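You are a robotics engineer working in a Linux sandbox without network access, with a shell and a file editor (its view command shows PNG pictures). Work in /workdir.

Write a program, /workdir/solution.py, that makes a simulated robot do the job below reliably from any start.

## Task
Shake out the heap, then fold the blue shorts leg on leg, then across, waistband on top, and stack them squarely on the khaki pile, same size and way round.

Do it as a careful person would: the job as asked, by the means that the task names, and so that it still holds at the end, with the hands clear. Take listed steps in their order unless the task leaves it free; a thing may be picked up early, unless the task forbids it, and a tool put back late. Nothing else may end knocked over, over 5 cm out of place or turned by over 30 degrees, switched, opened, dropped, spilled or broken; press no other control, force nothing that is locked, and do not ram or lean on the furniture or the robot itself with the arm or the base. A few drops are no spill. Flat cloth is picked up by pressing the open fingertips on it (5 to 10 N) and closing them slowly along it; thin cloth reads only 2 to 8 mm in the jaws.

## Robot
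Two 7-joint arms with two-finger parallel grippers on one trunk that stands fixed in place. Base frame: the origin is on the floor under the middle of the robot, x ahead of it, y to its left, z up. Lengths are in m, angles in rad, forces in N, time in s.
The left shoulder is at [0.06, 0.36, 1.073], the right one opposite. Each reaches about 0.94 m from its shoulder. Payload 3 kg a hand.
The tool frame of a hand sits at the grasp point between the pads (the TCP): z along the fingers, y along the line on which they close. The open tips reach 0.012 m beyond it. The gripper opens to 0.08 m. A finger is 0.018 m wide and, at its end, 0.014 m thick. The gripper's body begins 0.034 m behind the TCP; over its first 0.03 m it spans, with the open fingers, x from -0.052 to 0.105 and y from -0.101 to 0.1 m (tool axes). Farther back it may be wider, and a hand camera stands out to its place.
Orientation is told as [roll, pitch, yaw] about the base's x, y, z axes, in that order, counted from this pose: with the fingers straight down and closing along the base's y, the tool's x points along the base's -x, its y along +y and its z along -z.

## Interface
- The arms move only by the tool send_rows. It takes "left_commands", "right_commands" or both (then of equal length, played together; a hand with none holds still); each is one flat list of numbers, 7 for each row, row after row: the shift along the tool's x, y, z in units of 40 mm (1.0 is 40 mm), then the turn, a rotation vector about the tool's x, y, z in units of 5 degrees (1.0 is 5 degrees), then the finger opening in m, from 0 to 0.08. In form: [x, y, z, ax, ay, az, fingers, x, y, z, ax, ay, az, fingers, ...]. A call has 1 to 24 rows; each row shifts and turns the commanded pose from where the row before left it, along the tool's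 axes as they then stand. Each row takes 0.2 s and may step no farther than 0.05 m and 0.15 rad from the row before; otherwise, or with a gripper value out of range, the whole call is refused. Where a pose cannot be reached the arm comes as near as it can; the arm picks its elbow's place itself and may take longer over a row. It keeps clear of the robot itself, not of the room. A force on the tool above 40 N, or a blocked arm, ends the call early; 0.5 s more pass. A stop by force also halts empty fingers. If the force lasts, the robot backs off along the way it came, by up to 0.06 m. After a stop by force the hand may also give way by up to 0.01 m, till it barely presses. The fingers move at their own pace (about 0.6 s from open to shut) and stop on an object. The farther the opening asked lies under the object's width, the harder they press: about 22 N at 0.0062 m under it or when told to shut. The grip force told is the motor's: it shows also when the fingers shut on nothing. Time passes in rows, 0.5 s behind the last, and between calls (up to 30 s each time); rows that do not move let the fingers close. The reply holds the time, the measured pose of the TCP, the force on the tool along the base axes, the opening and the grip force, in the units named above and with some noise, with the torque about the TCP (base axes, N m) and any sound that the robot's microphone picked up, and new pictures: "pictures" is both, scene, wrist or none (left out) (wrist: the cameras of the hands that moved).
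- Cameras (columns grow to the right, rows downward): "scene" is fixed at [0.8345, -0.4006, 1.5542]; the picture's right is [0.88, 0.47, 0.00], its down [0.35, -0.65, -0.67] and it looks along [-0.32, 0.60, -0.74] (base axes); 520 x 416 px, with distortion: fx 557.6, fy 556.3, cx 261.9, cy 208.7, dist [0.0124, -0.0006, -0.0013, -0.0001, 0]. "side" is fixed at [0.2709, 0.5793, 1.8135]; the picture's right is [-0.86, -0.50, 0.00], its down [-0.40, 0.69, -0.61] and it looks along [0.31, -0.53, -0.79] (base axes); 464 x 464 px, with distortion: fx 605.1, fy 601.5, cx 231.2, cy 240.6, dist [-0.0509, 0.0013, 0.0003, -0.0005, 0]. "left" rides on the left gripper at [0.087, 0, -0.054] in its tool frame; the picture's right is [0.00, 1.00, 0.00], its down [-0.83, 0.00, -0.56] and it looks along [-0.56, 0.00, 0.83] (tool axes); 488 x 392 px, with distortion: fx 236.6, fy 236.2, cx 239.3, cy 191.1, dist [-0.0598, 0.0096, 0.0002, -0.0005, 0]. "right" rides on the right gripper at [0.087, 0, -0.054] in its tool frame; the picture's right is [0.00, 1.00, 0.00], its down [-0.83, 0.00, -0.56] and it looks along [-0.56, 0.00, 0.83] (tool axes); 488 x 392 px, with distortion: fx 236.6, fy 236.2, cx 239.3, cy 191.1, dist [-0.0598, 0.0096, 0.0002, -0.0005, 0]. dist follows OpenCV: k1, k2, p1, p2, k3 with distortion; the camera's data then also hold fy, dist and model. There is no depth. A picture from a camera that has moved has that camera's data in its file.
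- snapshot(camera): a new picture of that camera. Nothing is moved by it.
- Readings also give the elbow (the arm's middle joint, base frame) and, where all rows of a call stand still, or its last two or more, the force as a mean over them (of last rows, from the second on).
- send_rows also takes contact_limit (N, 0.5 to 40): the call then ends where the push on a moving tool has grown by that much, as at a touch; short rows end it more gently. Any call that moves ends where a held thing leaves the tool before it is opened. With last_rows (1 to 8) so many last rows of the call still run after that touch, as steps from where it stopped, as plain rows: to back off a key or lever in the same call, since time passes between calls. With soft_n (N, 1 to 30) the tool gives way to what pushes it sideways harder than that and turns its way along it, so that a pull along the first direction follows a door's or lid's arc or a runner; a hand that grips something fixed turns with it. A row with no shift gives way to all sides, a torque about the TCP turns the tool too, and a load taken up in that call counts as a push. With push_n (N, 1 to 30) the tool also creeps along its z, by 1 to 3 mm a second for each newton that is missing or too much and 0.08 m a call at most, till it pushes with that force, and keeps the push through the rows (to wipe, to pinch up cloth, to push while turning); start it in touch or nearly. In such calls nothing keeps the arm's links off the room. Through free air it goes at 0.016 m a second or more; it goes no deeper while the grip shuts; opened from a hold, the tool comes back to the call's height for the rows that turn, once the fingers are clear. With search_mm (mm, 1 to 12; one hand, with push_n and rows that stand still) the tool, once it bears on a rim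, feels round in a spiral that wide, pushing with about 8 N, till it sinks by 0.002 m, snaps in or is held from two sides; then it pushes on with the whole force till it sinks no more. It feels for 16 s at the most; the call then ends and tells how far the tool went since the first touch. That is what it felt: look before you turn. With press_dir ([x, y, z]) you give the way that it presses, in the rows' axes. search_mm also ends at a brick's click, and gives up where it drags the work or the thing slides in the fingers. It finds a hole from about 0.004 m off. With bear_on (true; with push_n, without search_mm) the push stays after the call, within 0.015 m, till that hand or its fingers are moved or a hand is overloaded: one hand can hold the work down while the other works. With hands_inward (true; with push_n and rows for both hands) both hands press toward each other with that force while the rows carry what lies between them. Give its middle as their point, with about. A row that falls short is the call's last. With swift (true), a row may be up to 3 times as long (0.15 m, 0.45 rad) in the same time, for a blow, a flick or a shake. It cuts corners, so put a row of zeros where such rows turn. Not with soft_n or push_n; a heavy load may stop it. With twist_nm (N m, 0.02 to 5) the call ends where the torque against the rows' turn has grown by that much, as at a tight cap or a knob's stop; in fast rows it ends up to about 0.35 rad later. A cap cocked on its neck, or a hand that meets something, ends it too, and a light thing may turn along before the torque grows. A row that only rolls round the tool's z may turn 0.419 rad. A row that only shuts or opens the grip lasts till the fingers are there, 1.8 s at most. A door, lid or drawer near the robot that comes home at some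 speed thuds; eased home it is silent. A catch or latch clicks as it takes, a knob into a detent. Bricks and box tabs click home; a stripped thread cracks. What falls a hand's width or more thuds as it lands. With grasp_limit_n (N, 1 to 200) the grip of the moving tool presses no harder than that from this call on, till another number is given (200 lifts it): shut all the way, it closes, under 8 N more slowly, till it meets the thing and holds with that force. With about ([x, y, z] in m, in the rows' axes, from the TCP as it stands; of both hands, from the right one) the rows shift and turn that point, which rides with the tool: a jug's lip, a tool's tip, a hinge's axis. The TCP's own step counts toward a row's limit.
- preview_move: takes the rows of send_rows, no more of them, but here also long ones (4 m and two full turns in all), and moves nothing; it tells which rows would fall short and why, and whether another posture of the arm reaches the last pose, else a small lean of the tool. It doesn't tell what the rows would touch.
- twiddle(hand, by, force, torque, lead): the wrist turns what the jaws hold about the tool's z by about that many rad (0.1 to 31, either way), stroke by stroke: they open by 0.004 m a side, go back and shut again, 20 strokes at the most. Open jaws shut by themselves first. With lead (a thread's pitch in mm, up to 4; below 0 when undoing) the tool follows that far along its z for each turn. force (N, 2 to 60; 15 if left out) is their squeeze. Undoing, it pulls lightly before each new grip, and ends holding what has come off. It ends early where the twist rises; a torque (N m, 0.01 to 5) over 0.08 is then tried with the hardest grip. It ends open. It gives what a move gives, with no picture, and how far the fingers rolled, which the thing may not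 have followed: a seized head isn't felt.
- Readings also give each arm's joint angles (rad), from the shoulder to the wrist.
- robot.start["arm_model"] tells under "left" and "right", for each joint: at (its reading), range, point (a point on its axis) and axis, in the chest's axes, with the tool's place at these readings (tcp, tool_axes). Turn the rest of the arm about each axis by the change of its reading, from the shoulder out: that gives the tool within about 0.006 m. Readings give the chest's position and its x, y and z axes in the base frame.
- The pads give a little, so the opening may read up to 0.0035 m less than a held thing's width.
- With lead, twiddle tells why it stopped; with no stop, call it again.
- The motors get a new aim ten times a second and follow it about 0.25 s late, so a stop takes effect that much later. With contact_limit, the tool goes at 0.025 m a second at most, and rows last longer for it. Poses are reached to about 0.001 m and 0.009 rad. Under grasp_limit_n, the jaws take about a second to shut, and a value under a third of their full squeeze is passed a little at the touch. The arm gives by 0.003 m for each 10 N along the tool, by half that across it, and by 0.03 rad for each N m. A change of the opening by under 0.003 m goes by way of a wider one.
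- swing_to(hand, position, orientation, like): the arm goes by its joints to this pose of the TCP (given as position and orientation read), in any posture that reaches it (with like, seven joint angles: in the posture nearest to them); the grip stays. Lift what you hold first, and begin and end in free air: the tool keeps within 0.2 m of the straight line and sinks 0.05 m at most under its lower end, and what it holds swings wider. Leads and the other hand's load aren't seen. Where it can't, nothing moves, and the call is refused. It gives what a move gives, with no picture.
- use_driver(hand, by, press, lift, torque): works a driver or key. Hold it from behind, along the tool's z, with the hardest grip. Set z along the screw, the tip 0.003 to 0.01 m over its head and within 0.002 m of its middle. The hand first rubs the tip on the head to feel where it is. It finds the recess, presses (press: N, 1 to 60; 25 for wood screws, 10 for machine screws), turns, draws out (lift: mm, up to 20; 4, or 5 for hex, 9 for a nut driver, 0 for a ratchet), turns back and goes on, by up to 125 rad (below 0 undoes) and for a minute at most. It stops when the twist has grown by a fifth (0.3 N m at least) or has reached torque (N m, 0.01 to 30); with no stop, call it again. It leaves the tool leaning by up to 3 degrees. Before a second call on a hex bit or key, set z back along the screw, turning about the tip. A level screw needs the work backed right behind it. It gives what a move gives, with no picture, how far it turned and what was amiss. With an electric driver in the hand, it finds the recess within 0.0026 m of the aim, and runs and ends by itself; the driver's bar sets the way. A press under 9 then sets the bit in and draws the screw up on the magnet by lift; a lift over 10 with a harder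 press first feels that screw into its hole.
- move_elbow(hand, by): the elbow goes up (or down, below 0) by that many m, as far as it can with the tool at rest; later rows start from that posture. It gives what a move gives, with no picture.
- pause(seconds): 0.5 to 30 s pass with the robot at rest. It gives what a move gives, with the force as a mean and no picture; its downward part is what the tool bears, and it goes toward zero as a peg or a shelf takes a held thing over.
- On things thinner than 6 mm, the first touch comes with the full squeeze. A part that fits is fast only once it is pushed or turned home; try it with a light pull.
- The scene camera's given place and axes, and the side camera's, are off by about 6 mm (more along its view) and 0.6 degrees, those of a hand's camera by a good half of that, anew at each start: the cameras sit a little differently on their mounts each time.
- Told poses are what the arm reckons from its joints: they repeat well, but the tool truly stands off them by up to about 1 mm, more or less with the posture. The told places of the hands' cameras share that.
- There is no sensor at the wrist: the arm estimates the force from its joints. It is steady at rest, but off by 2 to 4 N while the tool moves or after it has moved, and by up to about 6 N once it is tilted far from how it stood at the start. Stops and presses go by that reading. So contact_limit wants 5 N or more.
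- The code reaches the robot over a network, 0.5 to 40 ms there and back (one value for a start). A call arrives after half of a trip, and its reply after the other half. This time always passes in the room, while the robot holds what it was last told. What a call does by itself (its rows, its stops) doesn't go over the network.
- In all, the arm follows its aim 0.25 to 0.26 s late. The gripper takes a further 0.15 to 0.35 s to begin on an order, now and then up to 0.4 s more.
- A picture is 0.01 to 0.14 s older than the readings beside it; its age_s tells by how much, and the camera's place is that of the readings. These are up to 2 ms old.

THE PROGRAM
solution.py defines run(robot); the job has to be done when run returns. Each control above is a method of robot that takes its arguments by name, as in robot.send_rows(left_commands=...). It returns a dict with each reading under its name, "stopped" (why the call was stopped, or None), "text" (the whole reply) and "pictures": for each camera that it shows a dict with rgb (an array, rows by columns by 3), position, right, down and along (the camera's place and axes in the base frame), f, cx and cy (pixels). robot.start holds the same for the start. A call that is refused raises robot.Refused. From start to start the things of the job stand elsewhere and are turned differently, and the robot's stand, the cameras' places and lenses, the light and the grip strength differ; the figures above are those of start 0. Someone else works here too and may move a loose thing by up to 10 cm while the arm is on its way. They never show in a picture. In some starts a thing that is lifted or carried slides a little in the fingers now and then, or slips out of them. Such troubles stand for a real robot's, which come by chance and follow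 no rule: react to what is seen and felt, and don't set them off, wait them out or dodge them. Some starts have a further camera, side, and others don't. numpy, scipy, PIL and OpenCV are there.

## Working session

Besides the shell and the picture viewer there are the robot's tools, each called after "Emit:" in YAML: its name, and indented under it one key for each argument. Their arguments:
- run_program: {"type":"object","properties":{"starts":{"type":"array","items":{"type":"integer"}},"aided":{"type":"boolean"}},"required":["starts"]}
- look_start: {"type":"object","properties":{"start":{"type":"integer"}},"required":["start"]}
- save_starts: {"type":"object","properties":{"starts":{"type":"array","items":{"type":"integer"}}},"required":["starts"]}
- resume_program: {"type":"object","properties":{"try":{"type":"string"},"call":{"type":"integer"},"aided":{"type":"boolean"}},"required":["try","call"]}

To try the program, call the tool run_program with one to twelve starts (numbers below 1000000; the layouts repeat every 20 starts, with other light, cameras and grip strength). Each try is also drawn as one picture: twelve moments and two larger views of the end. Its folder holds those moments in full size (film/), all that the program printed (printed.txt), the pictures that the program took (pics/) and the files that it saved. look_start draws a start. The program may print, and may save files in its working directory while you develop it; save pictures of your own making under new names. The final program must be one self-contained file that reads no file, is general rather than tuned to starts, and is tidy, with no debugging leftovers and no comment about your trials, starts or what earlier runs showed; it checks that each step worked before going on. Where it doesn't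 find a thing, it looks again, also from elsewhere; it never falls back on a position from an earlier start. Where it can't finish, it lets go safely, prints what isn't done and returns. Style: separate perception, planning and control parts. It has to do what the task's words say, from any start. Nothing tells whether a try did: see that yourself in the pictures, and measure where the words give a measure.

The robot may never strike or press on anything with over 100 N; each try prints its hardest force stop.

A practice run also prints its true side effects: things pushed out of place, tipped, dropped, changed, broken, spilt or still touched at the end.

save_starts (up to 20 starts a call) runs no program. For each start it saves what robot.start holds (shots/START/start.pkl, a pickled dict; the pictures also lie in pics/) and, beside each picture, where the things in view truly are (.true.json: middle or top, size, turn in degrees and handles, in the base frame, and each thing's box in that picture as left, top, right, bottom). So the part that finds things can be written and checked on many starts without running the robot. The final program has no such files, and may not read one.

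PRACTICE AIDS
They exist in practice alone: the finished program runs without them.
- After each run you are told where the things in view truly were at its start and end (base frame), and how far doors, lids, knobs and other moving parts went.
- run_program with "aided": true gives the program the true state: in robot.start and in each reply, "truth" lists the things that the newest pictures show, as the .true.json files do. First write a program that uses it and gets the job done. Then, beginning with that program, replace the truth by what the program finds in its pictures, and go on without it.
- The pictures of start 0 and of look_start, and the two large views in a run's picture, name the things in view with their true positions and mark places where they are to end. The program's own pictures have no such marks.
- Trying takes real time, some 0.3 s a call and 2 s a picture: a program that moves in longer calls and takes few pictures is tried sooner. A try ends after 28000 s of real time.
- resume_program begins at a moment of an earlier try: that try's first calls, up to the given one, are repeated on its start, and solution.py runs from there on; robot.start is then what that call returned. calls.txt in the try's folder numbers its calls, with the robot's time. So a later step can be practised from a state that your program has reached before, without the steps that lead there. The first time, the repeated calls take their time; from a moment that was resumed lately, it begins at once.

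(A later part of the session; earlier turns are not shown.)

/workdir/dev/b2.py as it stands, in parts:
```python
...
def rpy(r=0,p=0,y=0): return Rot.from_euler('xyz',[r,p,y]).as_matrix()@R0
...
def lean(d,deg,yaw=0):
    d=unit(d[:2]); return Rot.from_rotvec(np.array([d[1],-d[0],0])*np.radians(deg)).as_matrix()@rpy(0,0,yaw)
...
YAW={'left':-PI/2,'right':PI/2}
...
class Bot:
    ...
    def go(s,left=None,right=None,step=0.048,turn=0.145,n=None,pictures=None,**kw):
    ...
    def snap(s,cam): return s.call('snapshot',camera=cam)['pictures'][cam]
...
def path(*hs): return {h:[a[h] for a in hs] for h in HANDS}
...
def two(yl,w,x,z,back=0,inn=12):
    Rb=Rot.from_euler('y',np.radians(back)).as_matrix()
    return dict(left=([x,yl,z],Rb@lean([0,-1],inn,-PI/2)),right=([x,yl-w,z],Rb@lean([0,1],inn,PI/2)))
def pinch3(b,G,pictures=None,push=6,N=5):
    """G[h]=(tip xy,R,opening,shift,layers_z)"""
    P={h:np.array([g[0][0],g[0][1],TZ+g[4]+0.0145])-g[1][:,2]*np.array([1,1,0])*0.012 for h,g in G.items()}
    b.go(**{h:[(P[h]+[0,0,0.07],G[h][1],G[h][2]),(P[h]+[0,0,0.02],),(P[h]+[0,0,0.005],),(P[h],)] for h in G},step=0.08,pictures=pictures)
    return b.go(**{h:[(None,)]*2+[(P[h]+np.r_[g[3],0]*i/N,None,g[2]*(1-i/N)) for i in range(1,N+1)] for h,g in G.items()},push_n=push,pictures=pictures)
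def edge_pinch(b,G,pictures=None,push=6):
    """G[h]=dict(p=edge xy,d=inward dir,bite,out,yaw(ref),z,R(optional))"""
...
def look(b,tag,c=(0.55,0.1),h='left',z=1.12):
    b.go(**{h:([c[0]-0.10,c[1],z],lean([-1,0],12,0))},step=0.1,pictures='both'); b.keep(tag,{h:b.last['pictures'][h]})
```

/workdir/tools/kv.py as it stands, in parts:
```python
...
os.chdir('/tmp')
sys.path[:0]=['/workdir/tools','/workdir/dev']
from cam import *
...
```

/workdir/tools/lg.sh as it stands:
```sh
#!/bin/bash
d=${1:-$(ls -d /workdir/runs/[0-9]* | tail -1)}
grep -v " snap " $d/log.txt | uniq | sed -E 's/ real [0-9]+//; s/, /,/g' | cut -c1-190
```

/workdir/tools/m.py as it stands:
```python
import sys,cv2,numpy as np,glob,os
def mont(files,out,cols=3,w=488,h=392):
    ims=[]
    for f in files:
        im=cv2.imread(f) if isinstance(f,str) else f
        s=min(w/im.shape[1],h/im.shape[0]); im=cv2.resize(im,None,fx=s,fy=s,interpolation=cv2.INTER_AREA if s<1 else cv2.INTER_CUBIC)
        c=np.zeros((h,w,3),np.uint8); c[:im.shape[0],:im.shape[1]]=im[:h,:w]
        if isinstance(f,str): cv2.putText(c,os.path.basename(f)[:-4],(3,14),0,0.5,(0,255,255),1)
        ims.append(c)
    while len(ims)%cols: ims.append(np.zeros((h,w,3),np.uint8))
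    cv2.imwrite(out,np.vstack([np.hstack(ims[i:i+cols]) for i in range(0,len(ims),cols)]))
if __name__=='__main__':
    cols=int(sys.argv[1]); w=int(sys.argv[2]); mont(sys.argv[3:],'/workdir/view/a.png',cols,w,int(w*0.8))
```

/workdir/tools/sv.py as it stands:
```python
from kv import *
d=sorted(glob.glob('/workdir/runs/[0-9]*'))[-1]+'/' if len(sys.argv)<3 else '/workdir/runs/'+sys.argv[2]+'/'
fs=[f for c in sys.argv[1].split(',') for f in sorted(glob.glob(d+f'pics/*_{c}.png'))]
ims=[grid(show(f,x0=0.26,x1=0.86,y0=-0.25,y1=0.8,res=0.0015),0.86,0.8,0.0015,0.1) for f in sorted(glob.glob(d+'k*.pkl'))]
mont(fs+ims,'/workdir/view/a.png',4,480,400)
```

```bash
cd /workdir; cat >> dev/b2.py <<'E'
def foldpose(pr,w,head,z,tr,tl):
    Z=Rot.from_euler('z',head).as_matrix(); l=Z[:2,1]
    return dict(left=([*(np.array(pr)+l*w),z],Z@lean([1,0],tl,-PI/2)),right=([*pr,z],Z@lean([1,0],tr,PI/2)))
E
cat > solution.py <<'E'
import sys,os
sys.path.insert(0,'/workdir/dev')
from b2 import *
def run(robot):
    b=Bot(robot)
    b.go(**two(0.17,0.26,0.5,1.0),step=0.1)
    H=two(0,0,0,0,inn=0)
    pinch3(b,{'left':([0.535,0.13],H['left'][1],0.05,[0.004,0],0.004),'right':([0.535,-0.075],H['right'][1],0.05,[-0.004,0],0.004)},push=8)
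    w=b.cmd['left'][0][1]-b.cmd['right'][0][1]
    hd=np.radians(5); a=np.array([np.cos(hd),np.sin(hd)]); E=np.array([0.385,0.27])
    F=lambda d,z,tr,tl: foldpose(E+a*d,w,hd,z,tr,tl)
    b.go(**path(foldpose([0.535,-0.075],w,0,0.87,0,0),foldpose([0.56,-0.05],w,0,1.05,10,10),F(0.24,1.10,45,35),F(0.30,1.07,58,45)),step=0.05); b.snap('side')
    b.go(**path(F(0.30,1.03,58,45),F(0.24,0.95,52,45),F(0.15,0.88,40,35)),step=0.04); b.snap('side')
    b.go(**path(F(0.04,0.815,28,15),F(0,0.805,25,10)),step=0.04); b.snap('side')
    P={h:b.cmd[h][0] for h in HANDS}
    b.go(**{h:[(None,None,0.05),(P[h]+[-0.01,0,0.005],),(P[h]+[-0.015,0,0.08],rpy(0,0,YAW[h]),0.08)] for h in HANDS})
    b.go(right=([0.42,0.05,1.1],lean([0,1],20,PI/2)),left=([0.44,0.48,1.0],rpy(0,0,-1.0)),step=0.1)
    look(b,'pack',(0.56,0.42)); b.snap('side')
    l=np.array([-a[1],a[0]]); g=E+l*(w+0.033)+a*0.15
    edge_pinch(b,{'left':dict(p=g,d=-l,bite=0.055,yaw=0,z=0.042)},push=8,pictures='wrist'); b.snap('side')
    R2=lean([0.26,-1],10,0.26); p=b.cmd['left'][0]; T=np.array([0.531,0.703,0.812])
    b.go(left=[(p+[0,0.01,0.008],),((p+T)/2+[0.0,0,0.004],)],step=0.03); b.snap('side')
    b.go(left=[(T,R2)],step=0.03); b.snap('side')
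    p=T
    b.go(left=[(None,None,0.05),(p+[-0.008,0.03,0.005],),(p+[-0.01,0.04,0.1],None,0.08)],right=([0.4,-0.1,1.1],))
    look(b,'end',(0.58,0.58)); b.snap('side')
E
```

```text
(no output)
```

Emit:
resume_program:
  try: "010_start10"
  call: 36
  aided: true

```text
start 10: the program ran to its end; ended at 145 s after 23 calls; force stops 0; side effects: none; picture: runs/014_start10/film.png
truly, at the start (base frame, m): blue work shorts middle [0.553, 0.125, 0.781], its own corners (two of the hem, then the upper outer ends) [[0.506, 0.145, 0.752], [0.521, 0.015, 0.751], [0.637, 0.006, 0.755], [0.652, 0.162, 0.752]], the middle of its top edge [0.58, 0.049, 0.752], 19% lying open
truly, at the end (base frame, m): blue work shorts middle [0.566, 0.024, 0.756], its own corners (two of the hem, then the upper outer ends) [[0.362, -0.098, 0.774], [0.326, -0.15, 0.759], [0.777, -0.047, 0.769], [0.771, -0.004, 0.764]], the middle of its top edge [0.804, 0.139, 0.752], 50% lying open; folded khaki shorts middle [0.54, 0.583, 0.774], turned -75.0 degrees; folded khaki shorts middle [0.532, 0.59, 0.758], turned -78.0 degrees
```

```bash
cd /workdir; tools/lg.sh | tail -n +6 | awk '!s[$0]++'; python tools/sv.py side,left
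```

```text
    | stopped in row 5 (right hand): the arm was blocked; the commanded pose is now the measured one
   T [[0.361,-0.099,0.774],[0.326,-0.15,0.758],[0.778,-0.048,0.768],[0.773,-0.005,0.763]] neck [0.805,0.138,0.752] open 0.5 top 0.782 c [0.567,0.023,0.757]
    off left [-0.0011  0.0011  0.0429] 0.019
    off right [ 0.0011 -0.0023  0.0424] 0.015
#3 send 7r t 116.5 L[0.5356,0.1316,0.7696] g0.0299 F[0.2,1.6,0.3] R[0.5345,-0.0789,0.777] g0.0299 F[2.2,-0.2,0.0]
    | the right forearm leant on something,up to 16 N
    | stopped in row 4 (right hand): the arm was blocked; the commanded pose is now the measured one
   T [[0.362,-0.098,0.774],[0.326,-0.15,0.759],[0.777,-0.047,0.769],[0.771,-0.004,0.764]] neck [0.804,0.139,0.752] open 0.5 top 0.784 c [0.566,0.024,0.756]
    off left [-0.0034  0.0016  0.0011] 0.005
    off right [ 0.0035 -0.0039  0.0085] 0.003
#4 send 17r t 121.7 L[0.667,0.5066,1.0686] g0.0 F[-0.8,1.1,0.0] R[0.6847,0.2974,1.0674] g0.0 F[0.3,-1.6,3.3]
    off right [ 0.0008  0.0013 -0.0026] 0.008
#6 send 8r t 124.8 L[0.5179,0.4934,0.8798] g0.0 F[-0.6,0.6,1.4] R[0.5345,0.2836,0.8781] g0.0 F[0.6,0.8,1.5]
#8 send 6r t 126.5 L[0.3688,0.4804,0.8051] g0.0 F[1.6,0.6,0.2] R[0.3853,0.2697,0.8038] g0.0 F[1.6,0.1,1.5]
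#10 send 6r t 128.4 L[0.3578,0.4803,0.8154] g0.08 F[0.7,1.5,-0.7] R[0.3739,0.2702,0.8273] g0.0798 F[0.9,1.1,0.4]
    off left [ 0.0061  0.0006 -0.0696] 0.181
    off right [ 0.0039  0.0002 -0.0577] 0.328
#11 send 4r t 129.1 L[0.3576,0.4811,0.8151] g0.08 F[-0.4,-0.4,-0.6] R[0.3825,0.2162,0.8945] g0.0798 F[2.2,-1.1,-0.1]
    off left [-0.0824  0.0011 -0.1849] 0.516
    off right [-0.0375  0.1662 -0.2055] 0.353
#12 send 6r t 133.4 L[0.4618,0.4181,1.1194] g0.08 F[-0.7,0.6,-2.4] R[0.3847,0.2157,0.8951] g0.0798 F[0.4,-0.2,2.0]
KEEP 1 pack
#14 send 7r t 135.4 L[0.5152,0.5016,0.8064] g0.063 F[-0.5,1.1,-0.4] R[0.3847,0.2153,0.8953] g0.0798 F[1.5,0.0,1.6]
#15 send 7r t 137.3 L[0.5183,0.4735,0.8005] g0.0 F[-1.0,2.5,-0.3] R[0.3846,0.2153,0.8953] g0.0798 F[1.4,-0.6,1.0]
    off left [ 0.0006 -0.0003 -0.006 ] 0.006
#17 send 5r t 139.0 L[0.5242,0.5877,0.8109] g0.0 F[0.3,0.1,0.1] R[0.3846,0.2155,0.8953] g0.0798 F[0.6,0.4,1.9]
#19 send 4r t 140.3 L[0.5314,0.7025,0.8139] g0.0 F[-0.6,0.4,0.6] R[0.3845,0.2154,0.8955] g0.0798 F[0.1,-0.3,0.6]
#21 send 11r t 143.4 L[0.522,0.7426,0.9147] g0.0798 F[-1.3,0.9,0.5] R[0.4007,-0.101,1.1013] g0.0798 F[2.1,0.3,0.1]
#22 send 3r t 145.2 L[0.4801,0.5813,1.1215] g0.0798 F[0.4,0.2,0.0] R[0.4009,-0.1007,1.1014] g0.0798 F[-0.1,3.0,-0.2]
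KEEP 2 end
```

View /workdir/view/a.png

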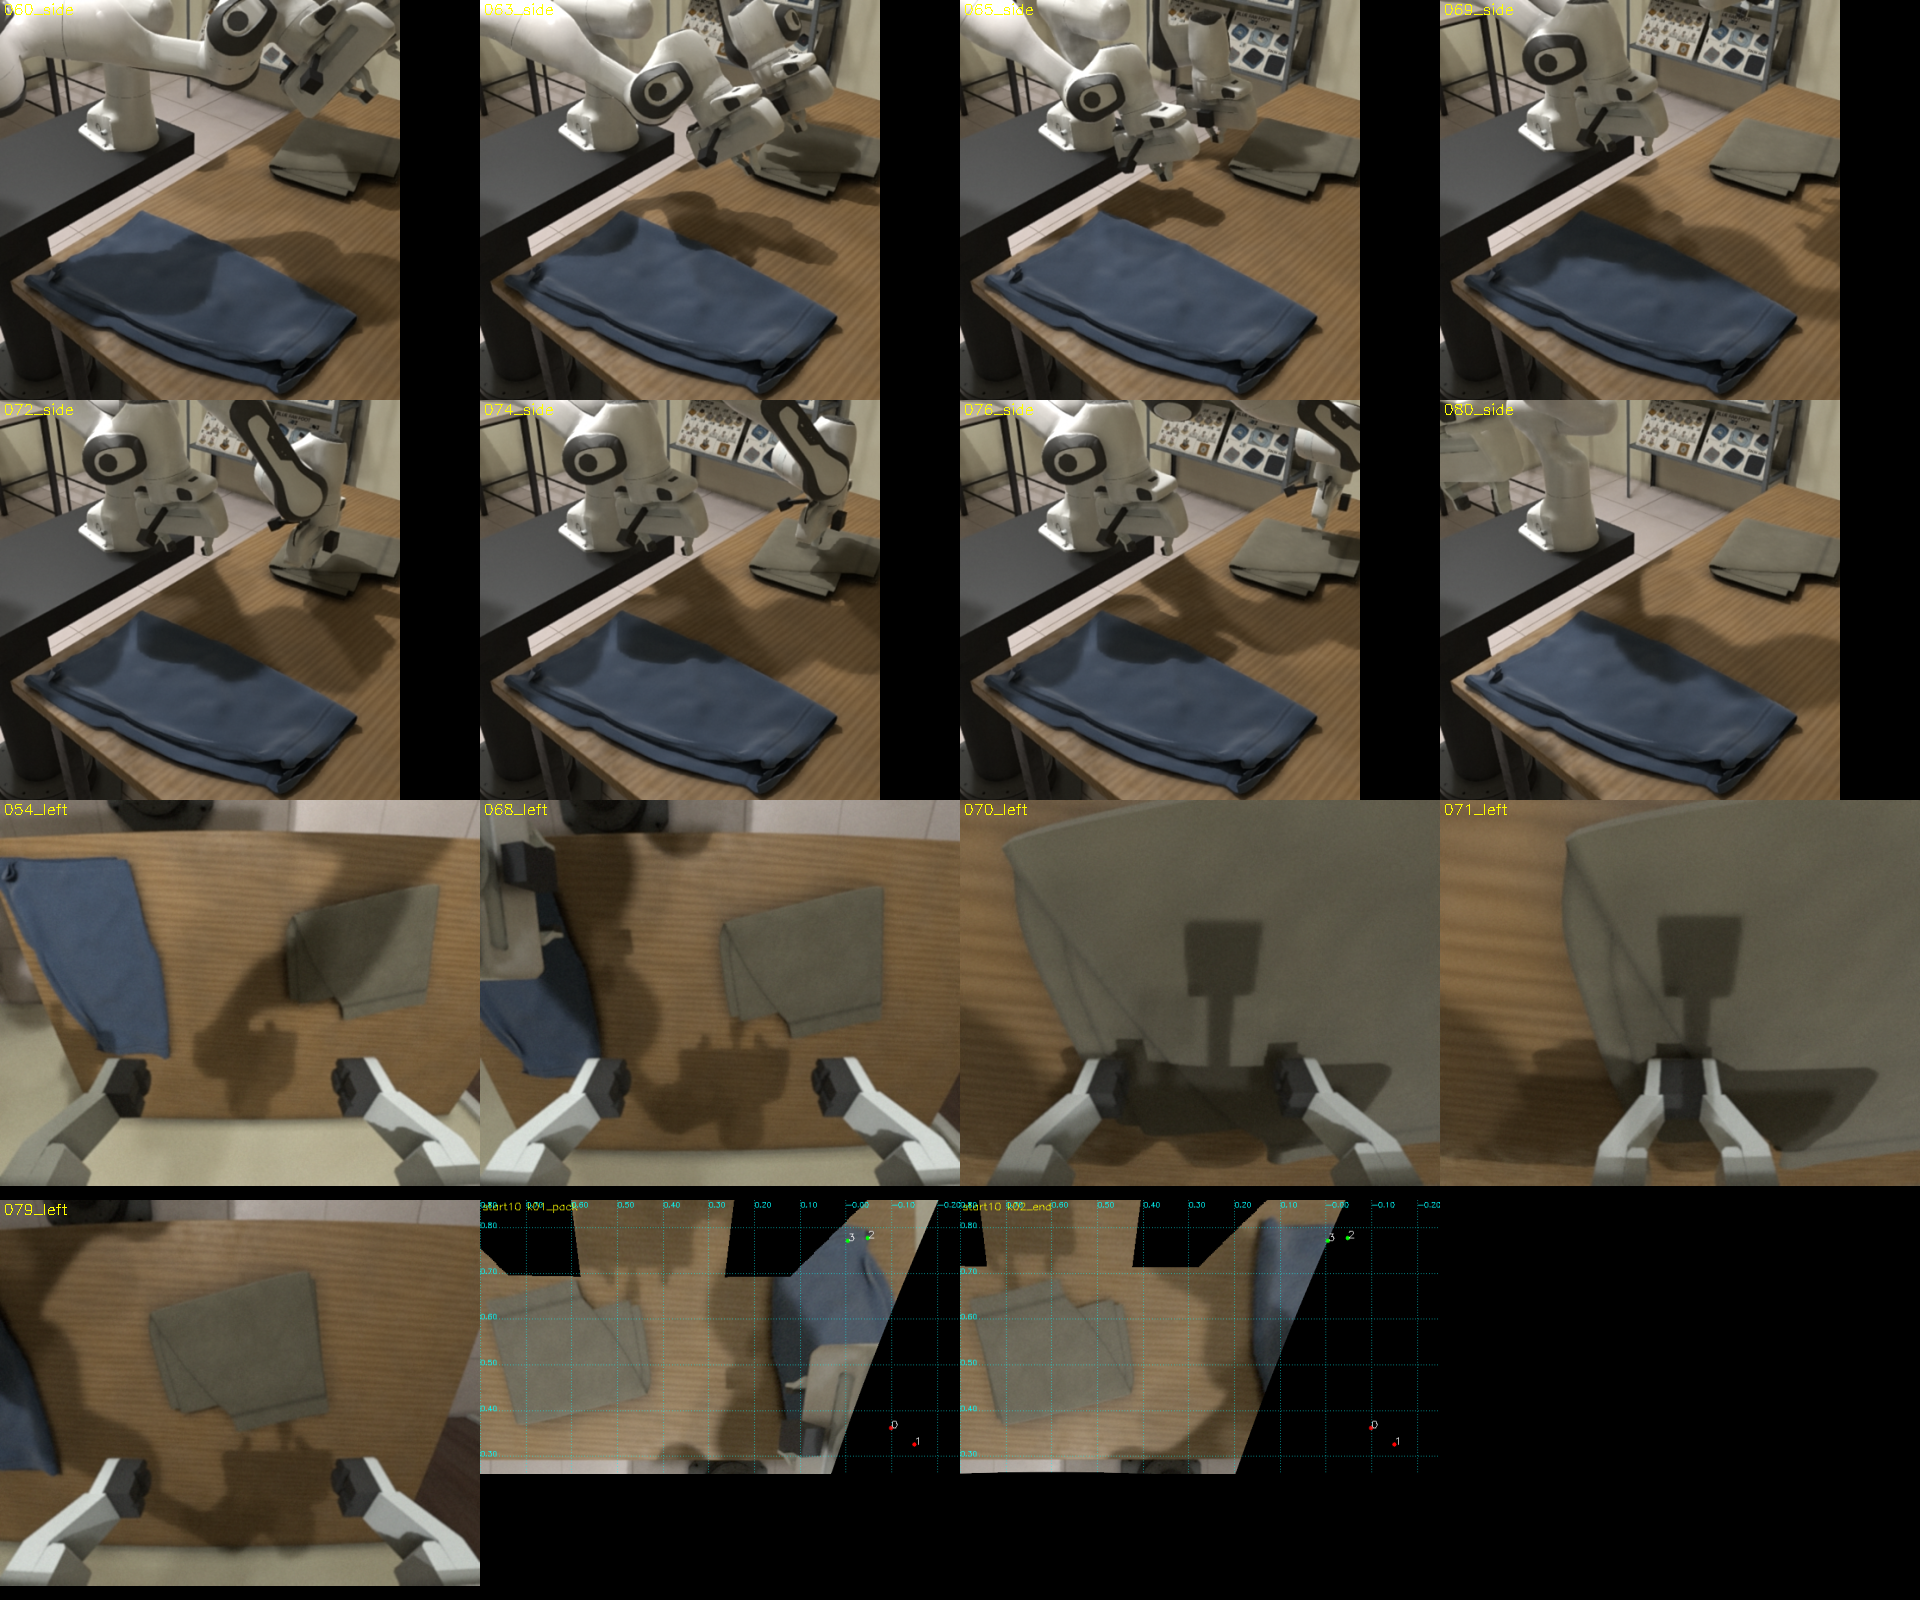

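```bash
cd /workdir; head -8 runs/014_start10/log.txt | cut -c1-250; python tools/m.py 3 520 $(ls runs/014_start10/film/* | sed -n '8,10p') runs/014_start10/pics/054_scene.png runs/011_start10/pics/059_side.png; ls runs/014_start10/film
```

```text
   T [[0.361, -0.099, 0.774], [0.326, -0.15, 0.758], [0.778, -0.048, 0.768], [0.773, -0.005, 0.763]] neck [0.805, 0.138, 0.752] open 0.5 top 0.782 c [0.567, 0.023, 0.757]
#1 send 6r real 4 t 112.2 L[0.5002, 0.1702, 0.9991] g0.08 F[-0.9, 0.6, 0.5] R[0.5008, -0.0915, 0.9992] g0.08 F[0.7, -0.3, 2.0]
   T [[0.361, -0.099, 0.774], [0.326, -0.15, 0.758], [0.778, -0.048, 0.768], [0.773, -0.005, 0.763]] neck [0.805, 0.138, 0.752] open 0.5 top 0.782 c [0.567, 0.023, 0.757]
#2 send 6r real 4 t 115.2 L[0.5339, 0.1311, 0.8114] g0.0499 F[-0.3, -0.3, -0.1] R[0.5361, -0.0773, 0.8109] g0.0499 F[0.4, -0.8, 3.1]
    | the left forearm leant on something, up to 12 N
    | stopped in row 5 (right hand): the arm was blocked; the commanded pose is now the measured one
   T [[0.361, -0.099, 0.774], [0.326, -0.15, 0.758], [0.778, -0.048, 0.768], [0.773, -0.005, 0.763]] neck [0.805, 0.138, 0.752] open 0.5 top 0.782 c [0.567, 0.023, 0.757]
    off left [-0.0011  0.0011  0.0429] 0.019
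00_107s.png
01_109s.png
02_109s.png
03_117s.png
04_125s.png
05_125s.png
06_133s.png
07_133s.png
08_143s.png
09_145s.png
10_145s.png
11_145s.png
```

View /workdir/view/a.png

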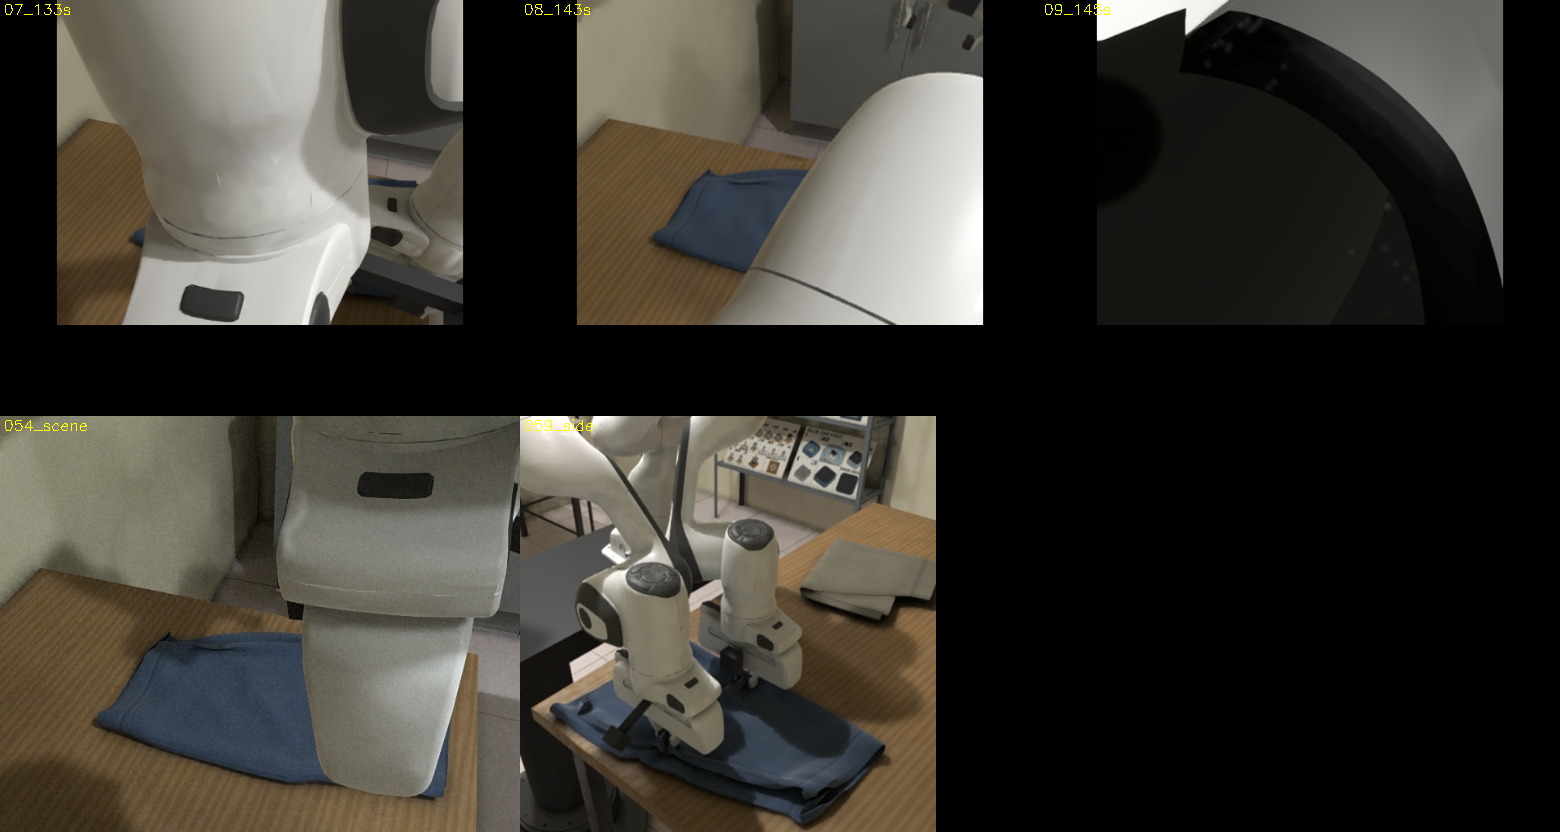

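```bash
cd /workdir; ls; ls runs | tail -30; cat solution.py; cat dev/b2.py
```

```text
dev
pics
runs
shots
solution.py
start0
tools
view
002_start6
003_start0
004_start1
004_start16
004_start2
004_start4
005_start0
005_start1
005_start10
005_start11
005_start13
005_start15
005_start2
005_start3
005_start6
005_start8
006_start10
007_start10
008_start10
009_start10
010_start10
011_start10
012_start10
013_start10
014_start10
import sys,os
sys.path.insert(0,'/workdir/dev')
from b2 import *
def run(robot):
    b=Bot(robot)
    b.go(**two(0.17,0.26,0.5,1.0),step=0.1)
    H=two(0,0,0,0,inn=0)
    pinch3(b,{'left':([0.535,0.13],H['left'][1],0.05,[0.004,0],0.004),'right':([0.535,-0.075],H['right'][1],0.05,[-0.004,0],0.004)},push=8)
    w=b.cmd['left'][0][1]-b.cmd['right'][0][1]
    hd=np.radians(5); a=np.array([np.cos(hd),np.sin(hd)]); E=np.array([0.385,0.27])
    F=lambda d,z,tr,tl: foldpose(E+a*d,w,hd,z,tr,tl)
    b.go(**path(foldpose([0.535,-0.075],w,0,0.87,0,0),foldpose([0.56,-0.05],w,0,1.05,10,10),F(0.24,1.10,45,35),F(0.30,1.07,58,45)),step=0.05); b.snap('side')
    b.go(**path(F(0.30,1.03,58,45),F(0.24,0.95,52,45),F(0.15,0.88,40,35)),step=0.04); b.snap('side')
    b.go(**path(F(0.04,0.815,28,15),F(0,0.805,25,10)),step=0.04); b.snap('side')
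    P={h:b.cmd[h][0] for h in HANDS}
    b.go(**{h:[(None,None,0.05),(P[h]+[-0.01,0,0.005],),(P[h]+[-0.015,0,0.08],rpy(0,0,YAW[h]),0.08)] for h in HANDS})
    b.go(right=([0.42,0.05,1.1],lean([0,1],20,PI/2)),left=([0.44,0.48,1.0],rpy(0,0,-1.0)),step=0.1)
    look(b,'pack',(0.56,0.42)); b.snap('side')
    l=np.array([-a[1],a[0]]); g=E+l*(w+0.033)+a*0.15
    edge_pinch(b,{'left':dict(p=g,d=-l,bite=0.055,yaw=0,z=0.042)},push=8,pictures='wrist'); b.snap('side')
    R2=lean([0.26,-1],10,0.26); p=b.cmd['left'][0]; T=np.array([0.531,0.703,0.812])
    b.go(left=[(p+[0,0.01,0.008],),((p+T)/2+[0.0,0,0.004],)],step=0.03); b.snap('side')
    b.go(left=[(T,R2)],step=0.03); b.snap('side')
    p=T
    b.go(left=[(None,None,0.05),(p+[-0.008,0.03,0.005],),(p+[-0.01,0.04,0.1],None,0.08)],right=([0.4,-0.1,1.1],))
    look(b,'end',(0.58,0.58)); b.snap('side')
import numpy as np, cv2, time, pickle, json, sys, os
from scipy.spatial.transform import Rotation as Rot
sys.path.insert(0,'/workdir/tools')
from cam import proj,ray,hit,tri
R0=np.diag([-1.,1.,-1.]); HANDS=('left','right'); TZ=0.75; PI=np.pi
SH={'left':np.array([0.06,0.36,1.073]),'right':np.array([0.06,-0.36,1.073])}
_log=open('log.txt','a',buffering=1)
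def log(*a): print(*a,file=_log)
def rpy(r=0,p=0,y=0): return Rot.from_euler('xyz',[r,p,y]).as_matrix()@R0
def unit(v): v=np.array(v,float); return v/np.linalg.norm(v)
def lean(d,deg,yaw=0):
    d=unit(d[:2]); return Rot.from_rotvec(np.array([d[1],-d[0],0])*np.radians(deg)).as_matrix()@rpy(0,0,yaw)
def outward(h,p,deg,yaw=0): return lean(np.array(p[:2])-SH[h][:2],deg,yaw)
def reach_pose(h,p,yaw):
    r=np.linalg.norm(np.array(p[:2])-SH[h][:2]); return outward(h,p,float(np.clip((r-0.76)/0.1*30,0,40)),yaw)
def other(h): return 'left' if h=='right' else 'right'
YAW={'left':-PI/2,'right':PI/2}
def wrap(a,ref=0,per=2*PI): return (a-ref+per/2)%per-per/2+ref
class Bot:
    def __init__(s,robot):
        s.r=robot; s.last=robot.start; s.grip={h:(0.08 if robot.start[h+'_finger_gap']>0.03 else 0.) for h in HANDS}; s.n=0
        s.cmd={h:s.pose(h) for h in HANDS}; s.T=None; s.k=0; s.note(robot.start)
    def pose(s,h): return np.array(s.last[h+'_position']),rpy(*s.last[h+'_orientation'])
    def gap(s,h): return s.last[h+'_finger_gap']
    def note(s,o):
        for t in o.get('truth',[]):
            if 'blue' in t['name']:
                s.T=t; log('   T',t['own_corners'],'neck',t['neck'],'open',t['lies_open'],'top',t['top_z'],'c',t['centre'])
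    def go(s,left=None,right=None,step=0.048,turn=0.145,n=None,pictures=None,**kw):
        if step>0.05: kw['swift']=True; turn=max(turn,0.3)
        W={h:(w if isinstance(w,list) else [w]) for h,w in(('left',left),('right',right)) if w is not None}
        m=max(len(w) for w in W.values()); N=[1]*m if n is None else list(n) if isinstance(n,list) else [n]*m
        for h in W:
            p,R=s.cmd[h]; g=s.grip[h]; out=[]
            for i in range(m):
                q,Q,G=(tuple(W[h][i])+(None,)*3)[:3] if i<len(W[h]) else (None,)*3
                q=p if q is None else np.array(q,float); Q=R if Q is None else Q; g=g if G is None else G
                N[i]=max(N[i],int(np.ceil(np.linalg.norm(q-p)/step)),int(np.ceil(Rot.from_matrix(R.T@Q).magnitude()/turn)));p,R=q,Q
                out.append((q,Q,g))
            W[h]=out
        RW={}
        for h,w in W.items():
            p,R=s.cmd[h]; RW[h]=[]
            for (q,Q,g),k in zip(w,N):
                rv=Rot.from_matrix(R.T@Q).as_rotvec()/k; d=(q-p)/k
                for i in range(k):
                    row=[*(R.T@d/0.04),*(rv/np.radians(5)),g]; R=R@Rot.from_rotvec(rv).as_matrix(); p=p+d
                    RW[h].append((row,p,R,g))
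        T=sum(N)
        for i in range(0,T,24):
            a={h+'_commands':[float(v) for r in rw[i:i+24] for v in r[0]] for h,rw in RW.items()}
            if pictures and i+24>=T: a['pictures']=pictures
            for h,rw in RW.items(): _,p,R,g=rw[i:i+24][-1]; s.cmd[h]=(p,R); s.grip[h]=g
            s.call('send_rows',**a,**kw)
            for h in W:
                p,R=s.pose(h); e=np.linalg.norm(p-s.cmd[h][0])
                if e>0.003: log('    off',h,np.round(p-s.cmd[h][0],4),round(Rot.from_matrix(R.T@s.cmd[h][1]).magnitude(),3))
                if s.last['stopped'] or e>0.012: s.cmd[h]=(p,R)
                elif 'push_n' in kw: s.cmd[h]=(p+R[:,2]*0.0003*kw['push_n'],R)
            if s.last['stopped']: break
        return s.last
    def call(s,name,**kw):
        t=time.time(); o=getattr(s.r,name)(**kw); s.n+=1
        if 'left_position' in o: s.last=o
        L=s.last; nr=len(kw.get('left_commands',kw.get('right_commands',[])))//7
        log(f"#{s.n} {name[:4]} {nr}r real {time.time()-t:.0f} t {L['clock']} L{L['left_position']} g{L['left_finger_gap']} F{L['left_wrist_force']} R{L['right_position']} g{L['right_finger_gap']} F{L['right_wrist_force']}")
        for l in o['text'].split('\n'):
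            if not l.startswith(('left','right','chest','clock','taken','stops so')): log('    |',l[:300])
        s.note(o)
        return o
    def snap(s,cam): return s.call('snapshot',camera=cam)['pictures'][cam]
    def keep(s,tag,pics,**extra):
        s.k+=1; pickle.dump(dict(pics=pics,truth=s.T,cmd=s.cmd,**extra),open(f'k{s.k:02d}_{tag}.pkl','wb')); log('KEEP',s.k,tag)
def blue(rgb):
    f=cv2.GaussianBlur(rgb.astype(np.float32),(0,0),0.8)
    return ((f[...,2]-f[...,0])/(f[...,2]+f[...,0]+10)>0.05)
X0,X1,Y0,Y1,RES=0.2,1.0,-0.3,0.85,0.002
GX,GY=np.meshgrid(np.arange(X1,X0,-RES),np.arange(Y1,Y0,-RES),indexing='ij')
def hand_free(p):
    m=np.ones(p['rgb'].shape[:2],np.uint8)
    cv2.fillPoly(m,[np.array([[0,392],[0,360],[105,245],[168,245],[168,325],[110,362],[375,362],[312,325],[312,245],[380,245],[488,360],[488,392]])],0)
    return m
def top_mask(pics,z=TZ+0.004):
    yes=np.zeros(GX.shape,bool); no=yes.copy()
    for p in pics:
        uv=proj(p,np.stack([GX,GY,np.full_like(GX,z)],-1)).astype(np.float32)
        seen=cv2.remap(hand_free(p),uv[...,0],uv[...,1],cv2.INTER_NEAREST)>0
        m=cv2.remap(blue(p['rgb']).astype(np.float32),uv[...,0],uv[...,1],cv2.INTER_LINEAR)>0.5
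        yes|=seen&m; no|=seen&~m
    m=cv2.morphologyEx((yes&~no).astype(np.uint8),cv2.MORPH_OPEN,np.ones((3,3),np.uint8))
    n,l=cv2.connectedComponents(m); on=(GX>0.29)&(GY>-0.15)
    if n<2: return m>0
    return l==1+np.argmax(np.bincount(l[on],minlength=n)[1:])
def pts(m): return np.c_[GX[m],GY[m]]
def tip(X,d):
    s=X@d; t=X[s>s.max()-0.003]; t=t[np.argmin(np.linalg.norm(t-np.median(t,0),axis=1))]
    return t,unit(t-X[np.linalg.norm(X-t,axis=1)<0.06].mean(0))
def pinch(b,G,opening=0.06,mode='push',z0=TZ+0.0165,pictures=None):
    P={h:np.array([g[0][0],g[0][1],z0]) for h,g in G.items()}; R={h:reach_pose(h,P[h],g[1]) for h,g in G.items()}
    b.go(**{h:[(P[h]+[0,0,0.07],R[h],opening),(P[h]+[0,0,0.02],),(P[h]+[0,0,0.005],),(P[h],)] for h in G},step=0.08)
    gs=list(np.linspace(opening,0,5)[1:])
    if mode=='push':
        return b.go(**{h:[(None,)]*3+[(P[h]+[0.0002*(i%2==0),0,0],None,g) for i,g in enumerate(gs)]+[(None,)]*2 for h in G},push_n=6,pictures=pictures)
    for h in G:
        z=b.pose(h)[0][2]; P[h][2]=z-0.002 if z>z0+0.001 else TZ+0.0122
    return b.go(**{h:[(P[h],),(None,)]+[(P[h]+[0.0002*(i%2==0),0,0],None,g) for i,g in enumerate(gs)]+[(None,)]*2 for h in G},pictures=pictures)
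def survey(b,tag,**extra):
    b.go(left=([0.44,0.33,1.17],lean([-1,0],8,0)),right=([0.44,-0.02,1.17],lean([-1,0],8,0)),step=0.1,pictures='both')
    pics=[b.last['pictures'][h] for h in HANDS]; b.keep(tag,b.last['pictures'],**extra); return top_mask(pics)
def hold(x,yc,z,w,deg=0): return dict(left=([x,yc+w/2,z],lean([1,0],deg,-PI/2)),right=([x,yc-w/2,z],lean([1,0],deg,PI/2)))
def path(*hs): return {h:[a[h] for a in hs] for h in HANDS}
def stretch(b,w0,w1,yc=0.17,z=1.27,x=0.42):
    b.go(**hold(x,yc,z,w0),step=0.08)
    b.go(**hold(x,yc,z,w1),contact_limit=5,pictures='both')
    return b.pose('left')[0][1]-b.pose('right')[0][1]
def shake(b,w,yc=0.17,z=1.27,x=0.42):
    b.go(**path(*[hold(x+dx,yc,z+dz,w) for dx,dz in[(0.06,0.06),(-0.03,-0.04),(0.06,0.06),(-0.03,-0.04),(0,0)]]),step=0.14)
def lay(b,w,yc=0.17,L=0.44,x1=0.75):
    b.go(**path(hold(0.30,yc,TZ+L+0.03,w),hold(0.30,yc,TZ+L-0.05,w),hold(x1-0.08,yc,TZ+0.08,w,10),hold(x1,yc,TZ+0.025,w,15)))
    P={h:b.cmd[h][0] for h in HANDS}
    b.go(**{h:[(None,None,0.05),(P[h]+[0.02,0,0.03],),(P[h]+[0,0,0.12],None,0.08)] for h in HANDS})
    return P
def level_pose(h,p,yaw,margin=0.775):
    """leans about the closing axis only, as much as reach needs"""
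    v=np.array(p[:2])-SH[h][:2]; r=np.linalg.norm(v); ax=rpy(0,0,yaw)[:2,0]; c=ax@v/r
    need=max(0,r-margin); deg=min(42,np.degrees(np.arcsin(min(1,need/0.17/max(abs(c),0.3)))))
    return lean(ax*np.sign(c),deg,yaw)
def pinch2(b,G,pictures=None,push=6):
    """G[h]=(xy,yaw,opening,shift,layers_z)"""
    P={};R={}
    for h,g in G.items():
        R[h]=level_pose(h,g[0],g[1]); P[h]=np.array([g[0][0],g[0][1],TZ+g[4]+0.0145])-R[h][:,2]*np.array([1,1,0])*0.012
    b.go(**{h:[(P[h]+[0,0,0.07],R[h],G[h][2]),(P[h]+[0,0,0.02],),(P[h]+[0,0,0.005],),(P[h],)] for h in G},step=0.08)
    N=5
    return b.go(**{h:[(None,)]*2+[(P[h]+np.r_[g[3],0]*i/N,None,g[2]*(1-i/N)) for i in range(1,N+1)] for h,g in G.items()},push_n=push,pictures=pictures)
def arc(S,E,H,n):
    s=(1-np.cos(np.linspace(0,PI,n+1)[1:]))/2
    return [S+(E-S)*t+[0,0,H*np.sin(PI*t)**0.8 if t<1 else 0] for t in s],s
def slerp(A,B,t): return A@Rot.from_rotvec(Rot.from_matrix(A.T@B).as_rotvec()*t).as_matrix()
def close_look(b,tag,h,pts_,z=1.0):
    pics={}
    for i,c in enumerate(pts_):
        b.go(**{h:([c[0],c[1],z],lean([-1,0],20,0))},step=0.1,pictures='both'); pics[f'{h}{i}']=b.last['pictures'][h]; pics[f'scene{i}']=b.last['pictures']['scene']
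    b.keep(tag,pics)
def two(yl,w,x,z,back=0,inn=12):
    Rb=Rot.from_euler('y',np.radians(back)).as_matrix()
    return dict(left=([x,yl,z],Rb@lean([0,-1],inn,-PI/2)),right=([x,yl-w,z],Rb@lean([0,1],inn,PI/2)))
def pinch3(b,G,pictures=None,push=6,N=5):
    """G[h]=(tip xy,R,opening,shift,layers_z)"""
    P={h:np.array([g[0][0],g[0][1],TZ+g[4]+0.0145])-g[1][:,2]*np.array([1,1,0])*0.012 for h,g in G.items()}
    b.go(**{h:[(P[h]+[0,0,0.07],G[h][1],G[h][2]),(P[h]+[0,0,0.02],),(P[h]+[0,0,0.005],),(P[h],)] for h in G},step=0.08,pictures=pictures)
    return b.go(**{h:[(None,)]*2+[(P[h]+np.r_[g[3],0]*i/N,None,g[2]*(1-i/N)) for i in range(1,N+1)] for h,g in G.items()},push_n=push,pictures=pictures)
def edge_pinch(b,G,pictures=None,push=6):
    """G[h]=dict(p=edge xy,d=inward dir,bite,out,yaw(ref),z,R(optional))"""
    A={}
    for h,g in G.items():
        d=unit(g['d']); o=g.get('out',0.008); op=g['bite']+o; c=np.array(g['p'])+d*(g['bite']-o)/2
        yaw=wrap(np.arctan2(d[1],d[0])-PI/2,g['yaw'],PI)
        R=g['R'] if 'R' in g else level_pose(h,c,yaw)
        A[h]=(c,R,op,d*(op/2-0.003),g.get('z',0.002))
    return pinch3(b,A,pictures,push)
def look(b,tag,c=(0.55,0.1),h='left',z=1.12):
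    b.go(**{h:([c[0]-0.10,c[1],z],lean([-1,0],12,0))},step=0.1,pictures='both'); b.keep(tag,{h:b.last['pictures'][h]})
def foldpose(pr,w,head,z,tr,tl):
    Z=Rot.from_euler('z',head).as_matrix(); l=Z[:2,1]
    return dict(left=([*(np.array(pr)+l*w),z],Z@lean([1,0],tl,-PI/2)),right=([*pr,z],Z@lean([1,0],tr,PI/2)))
```

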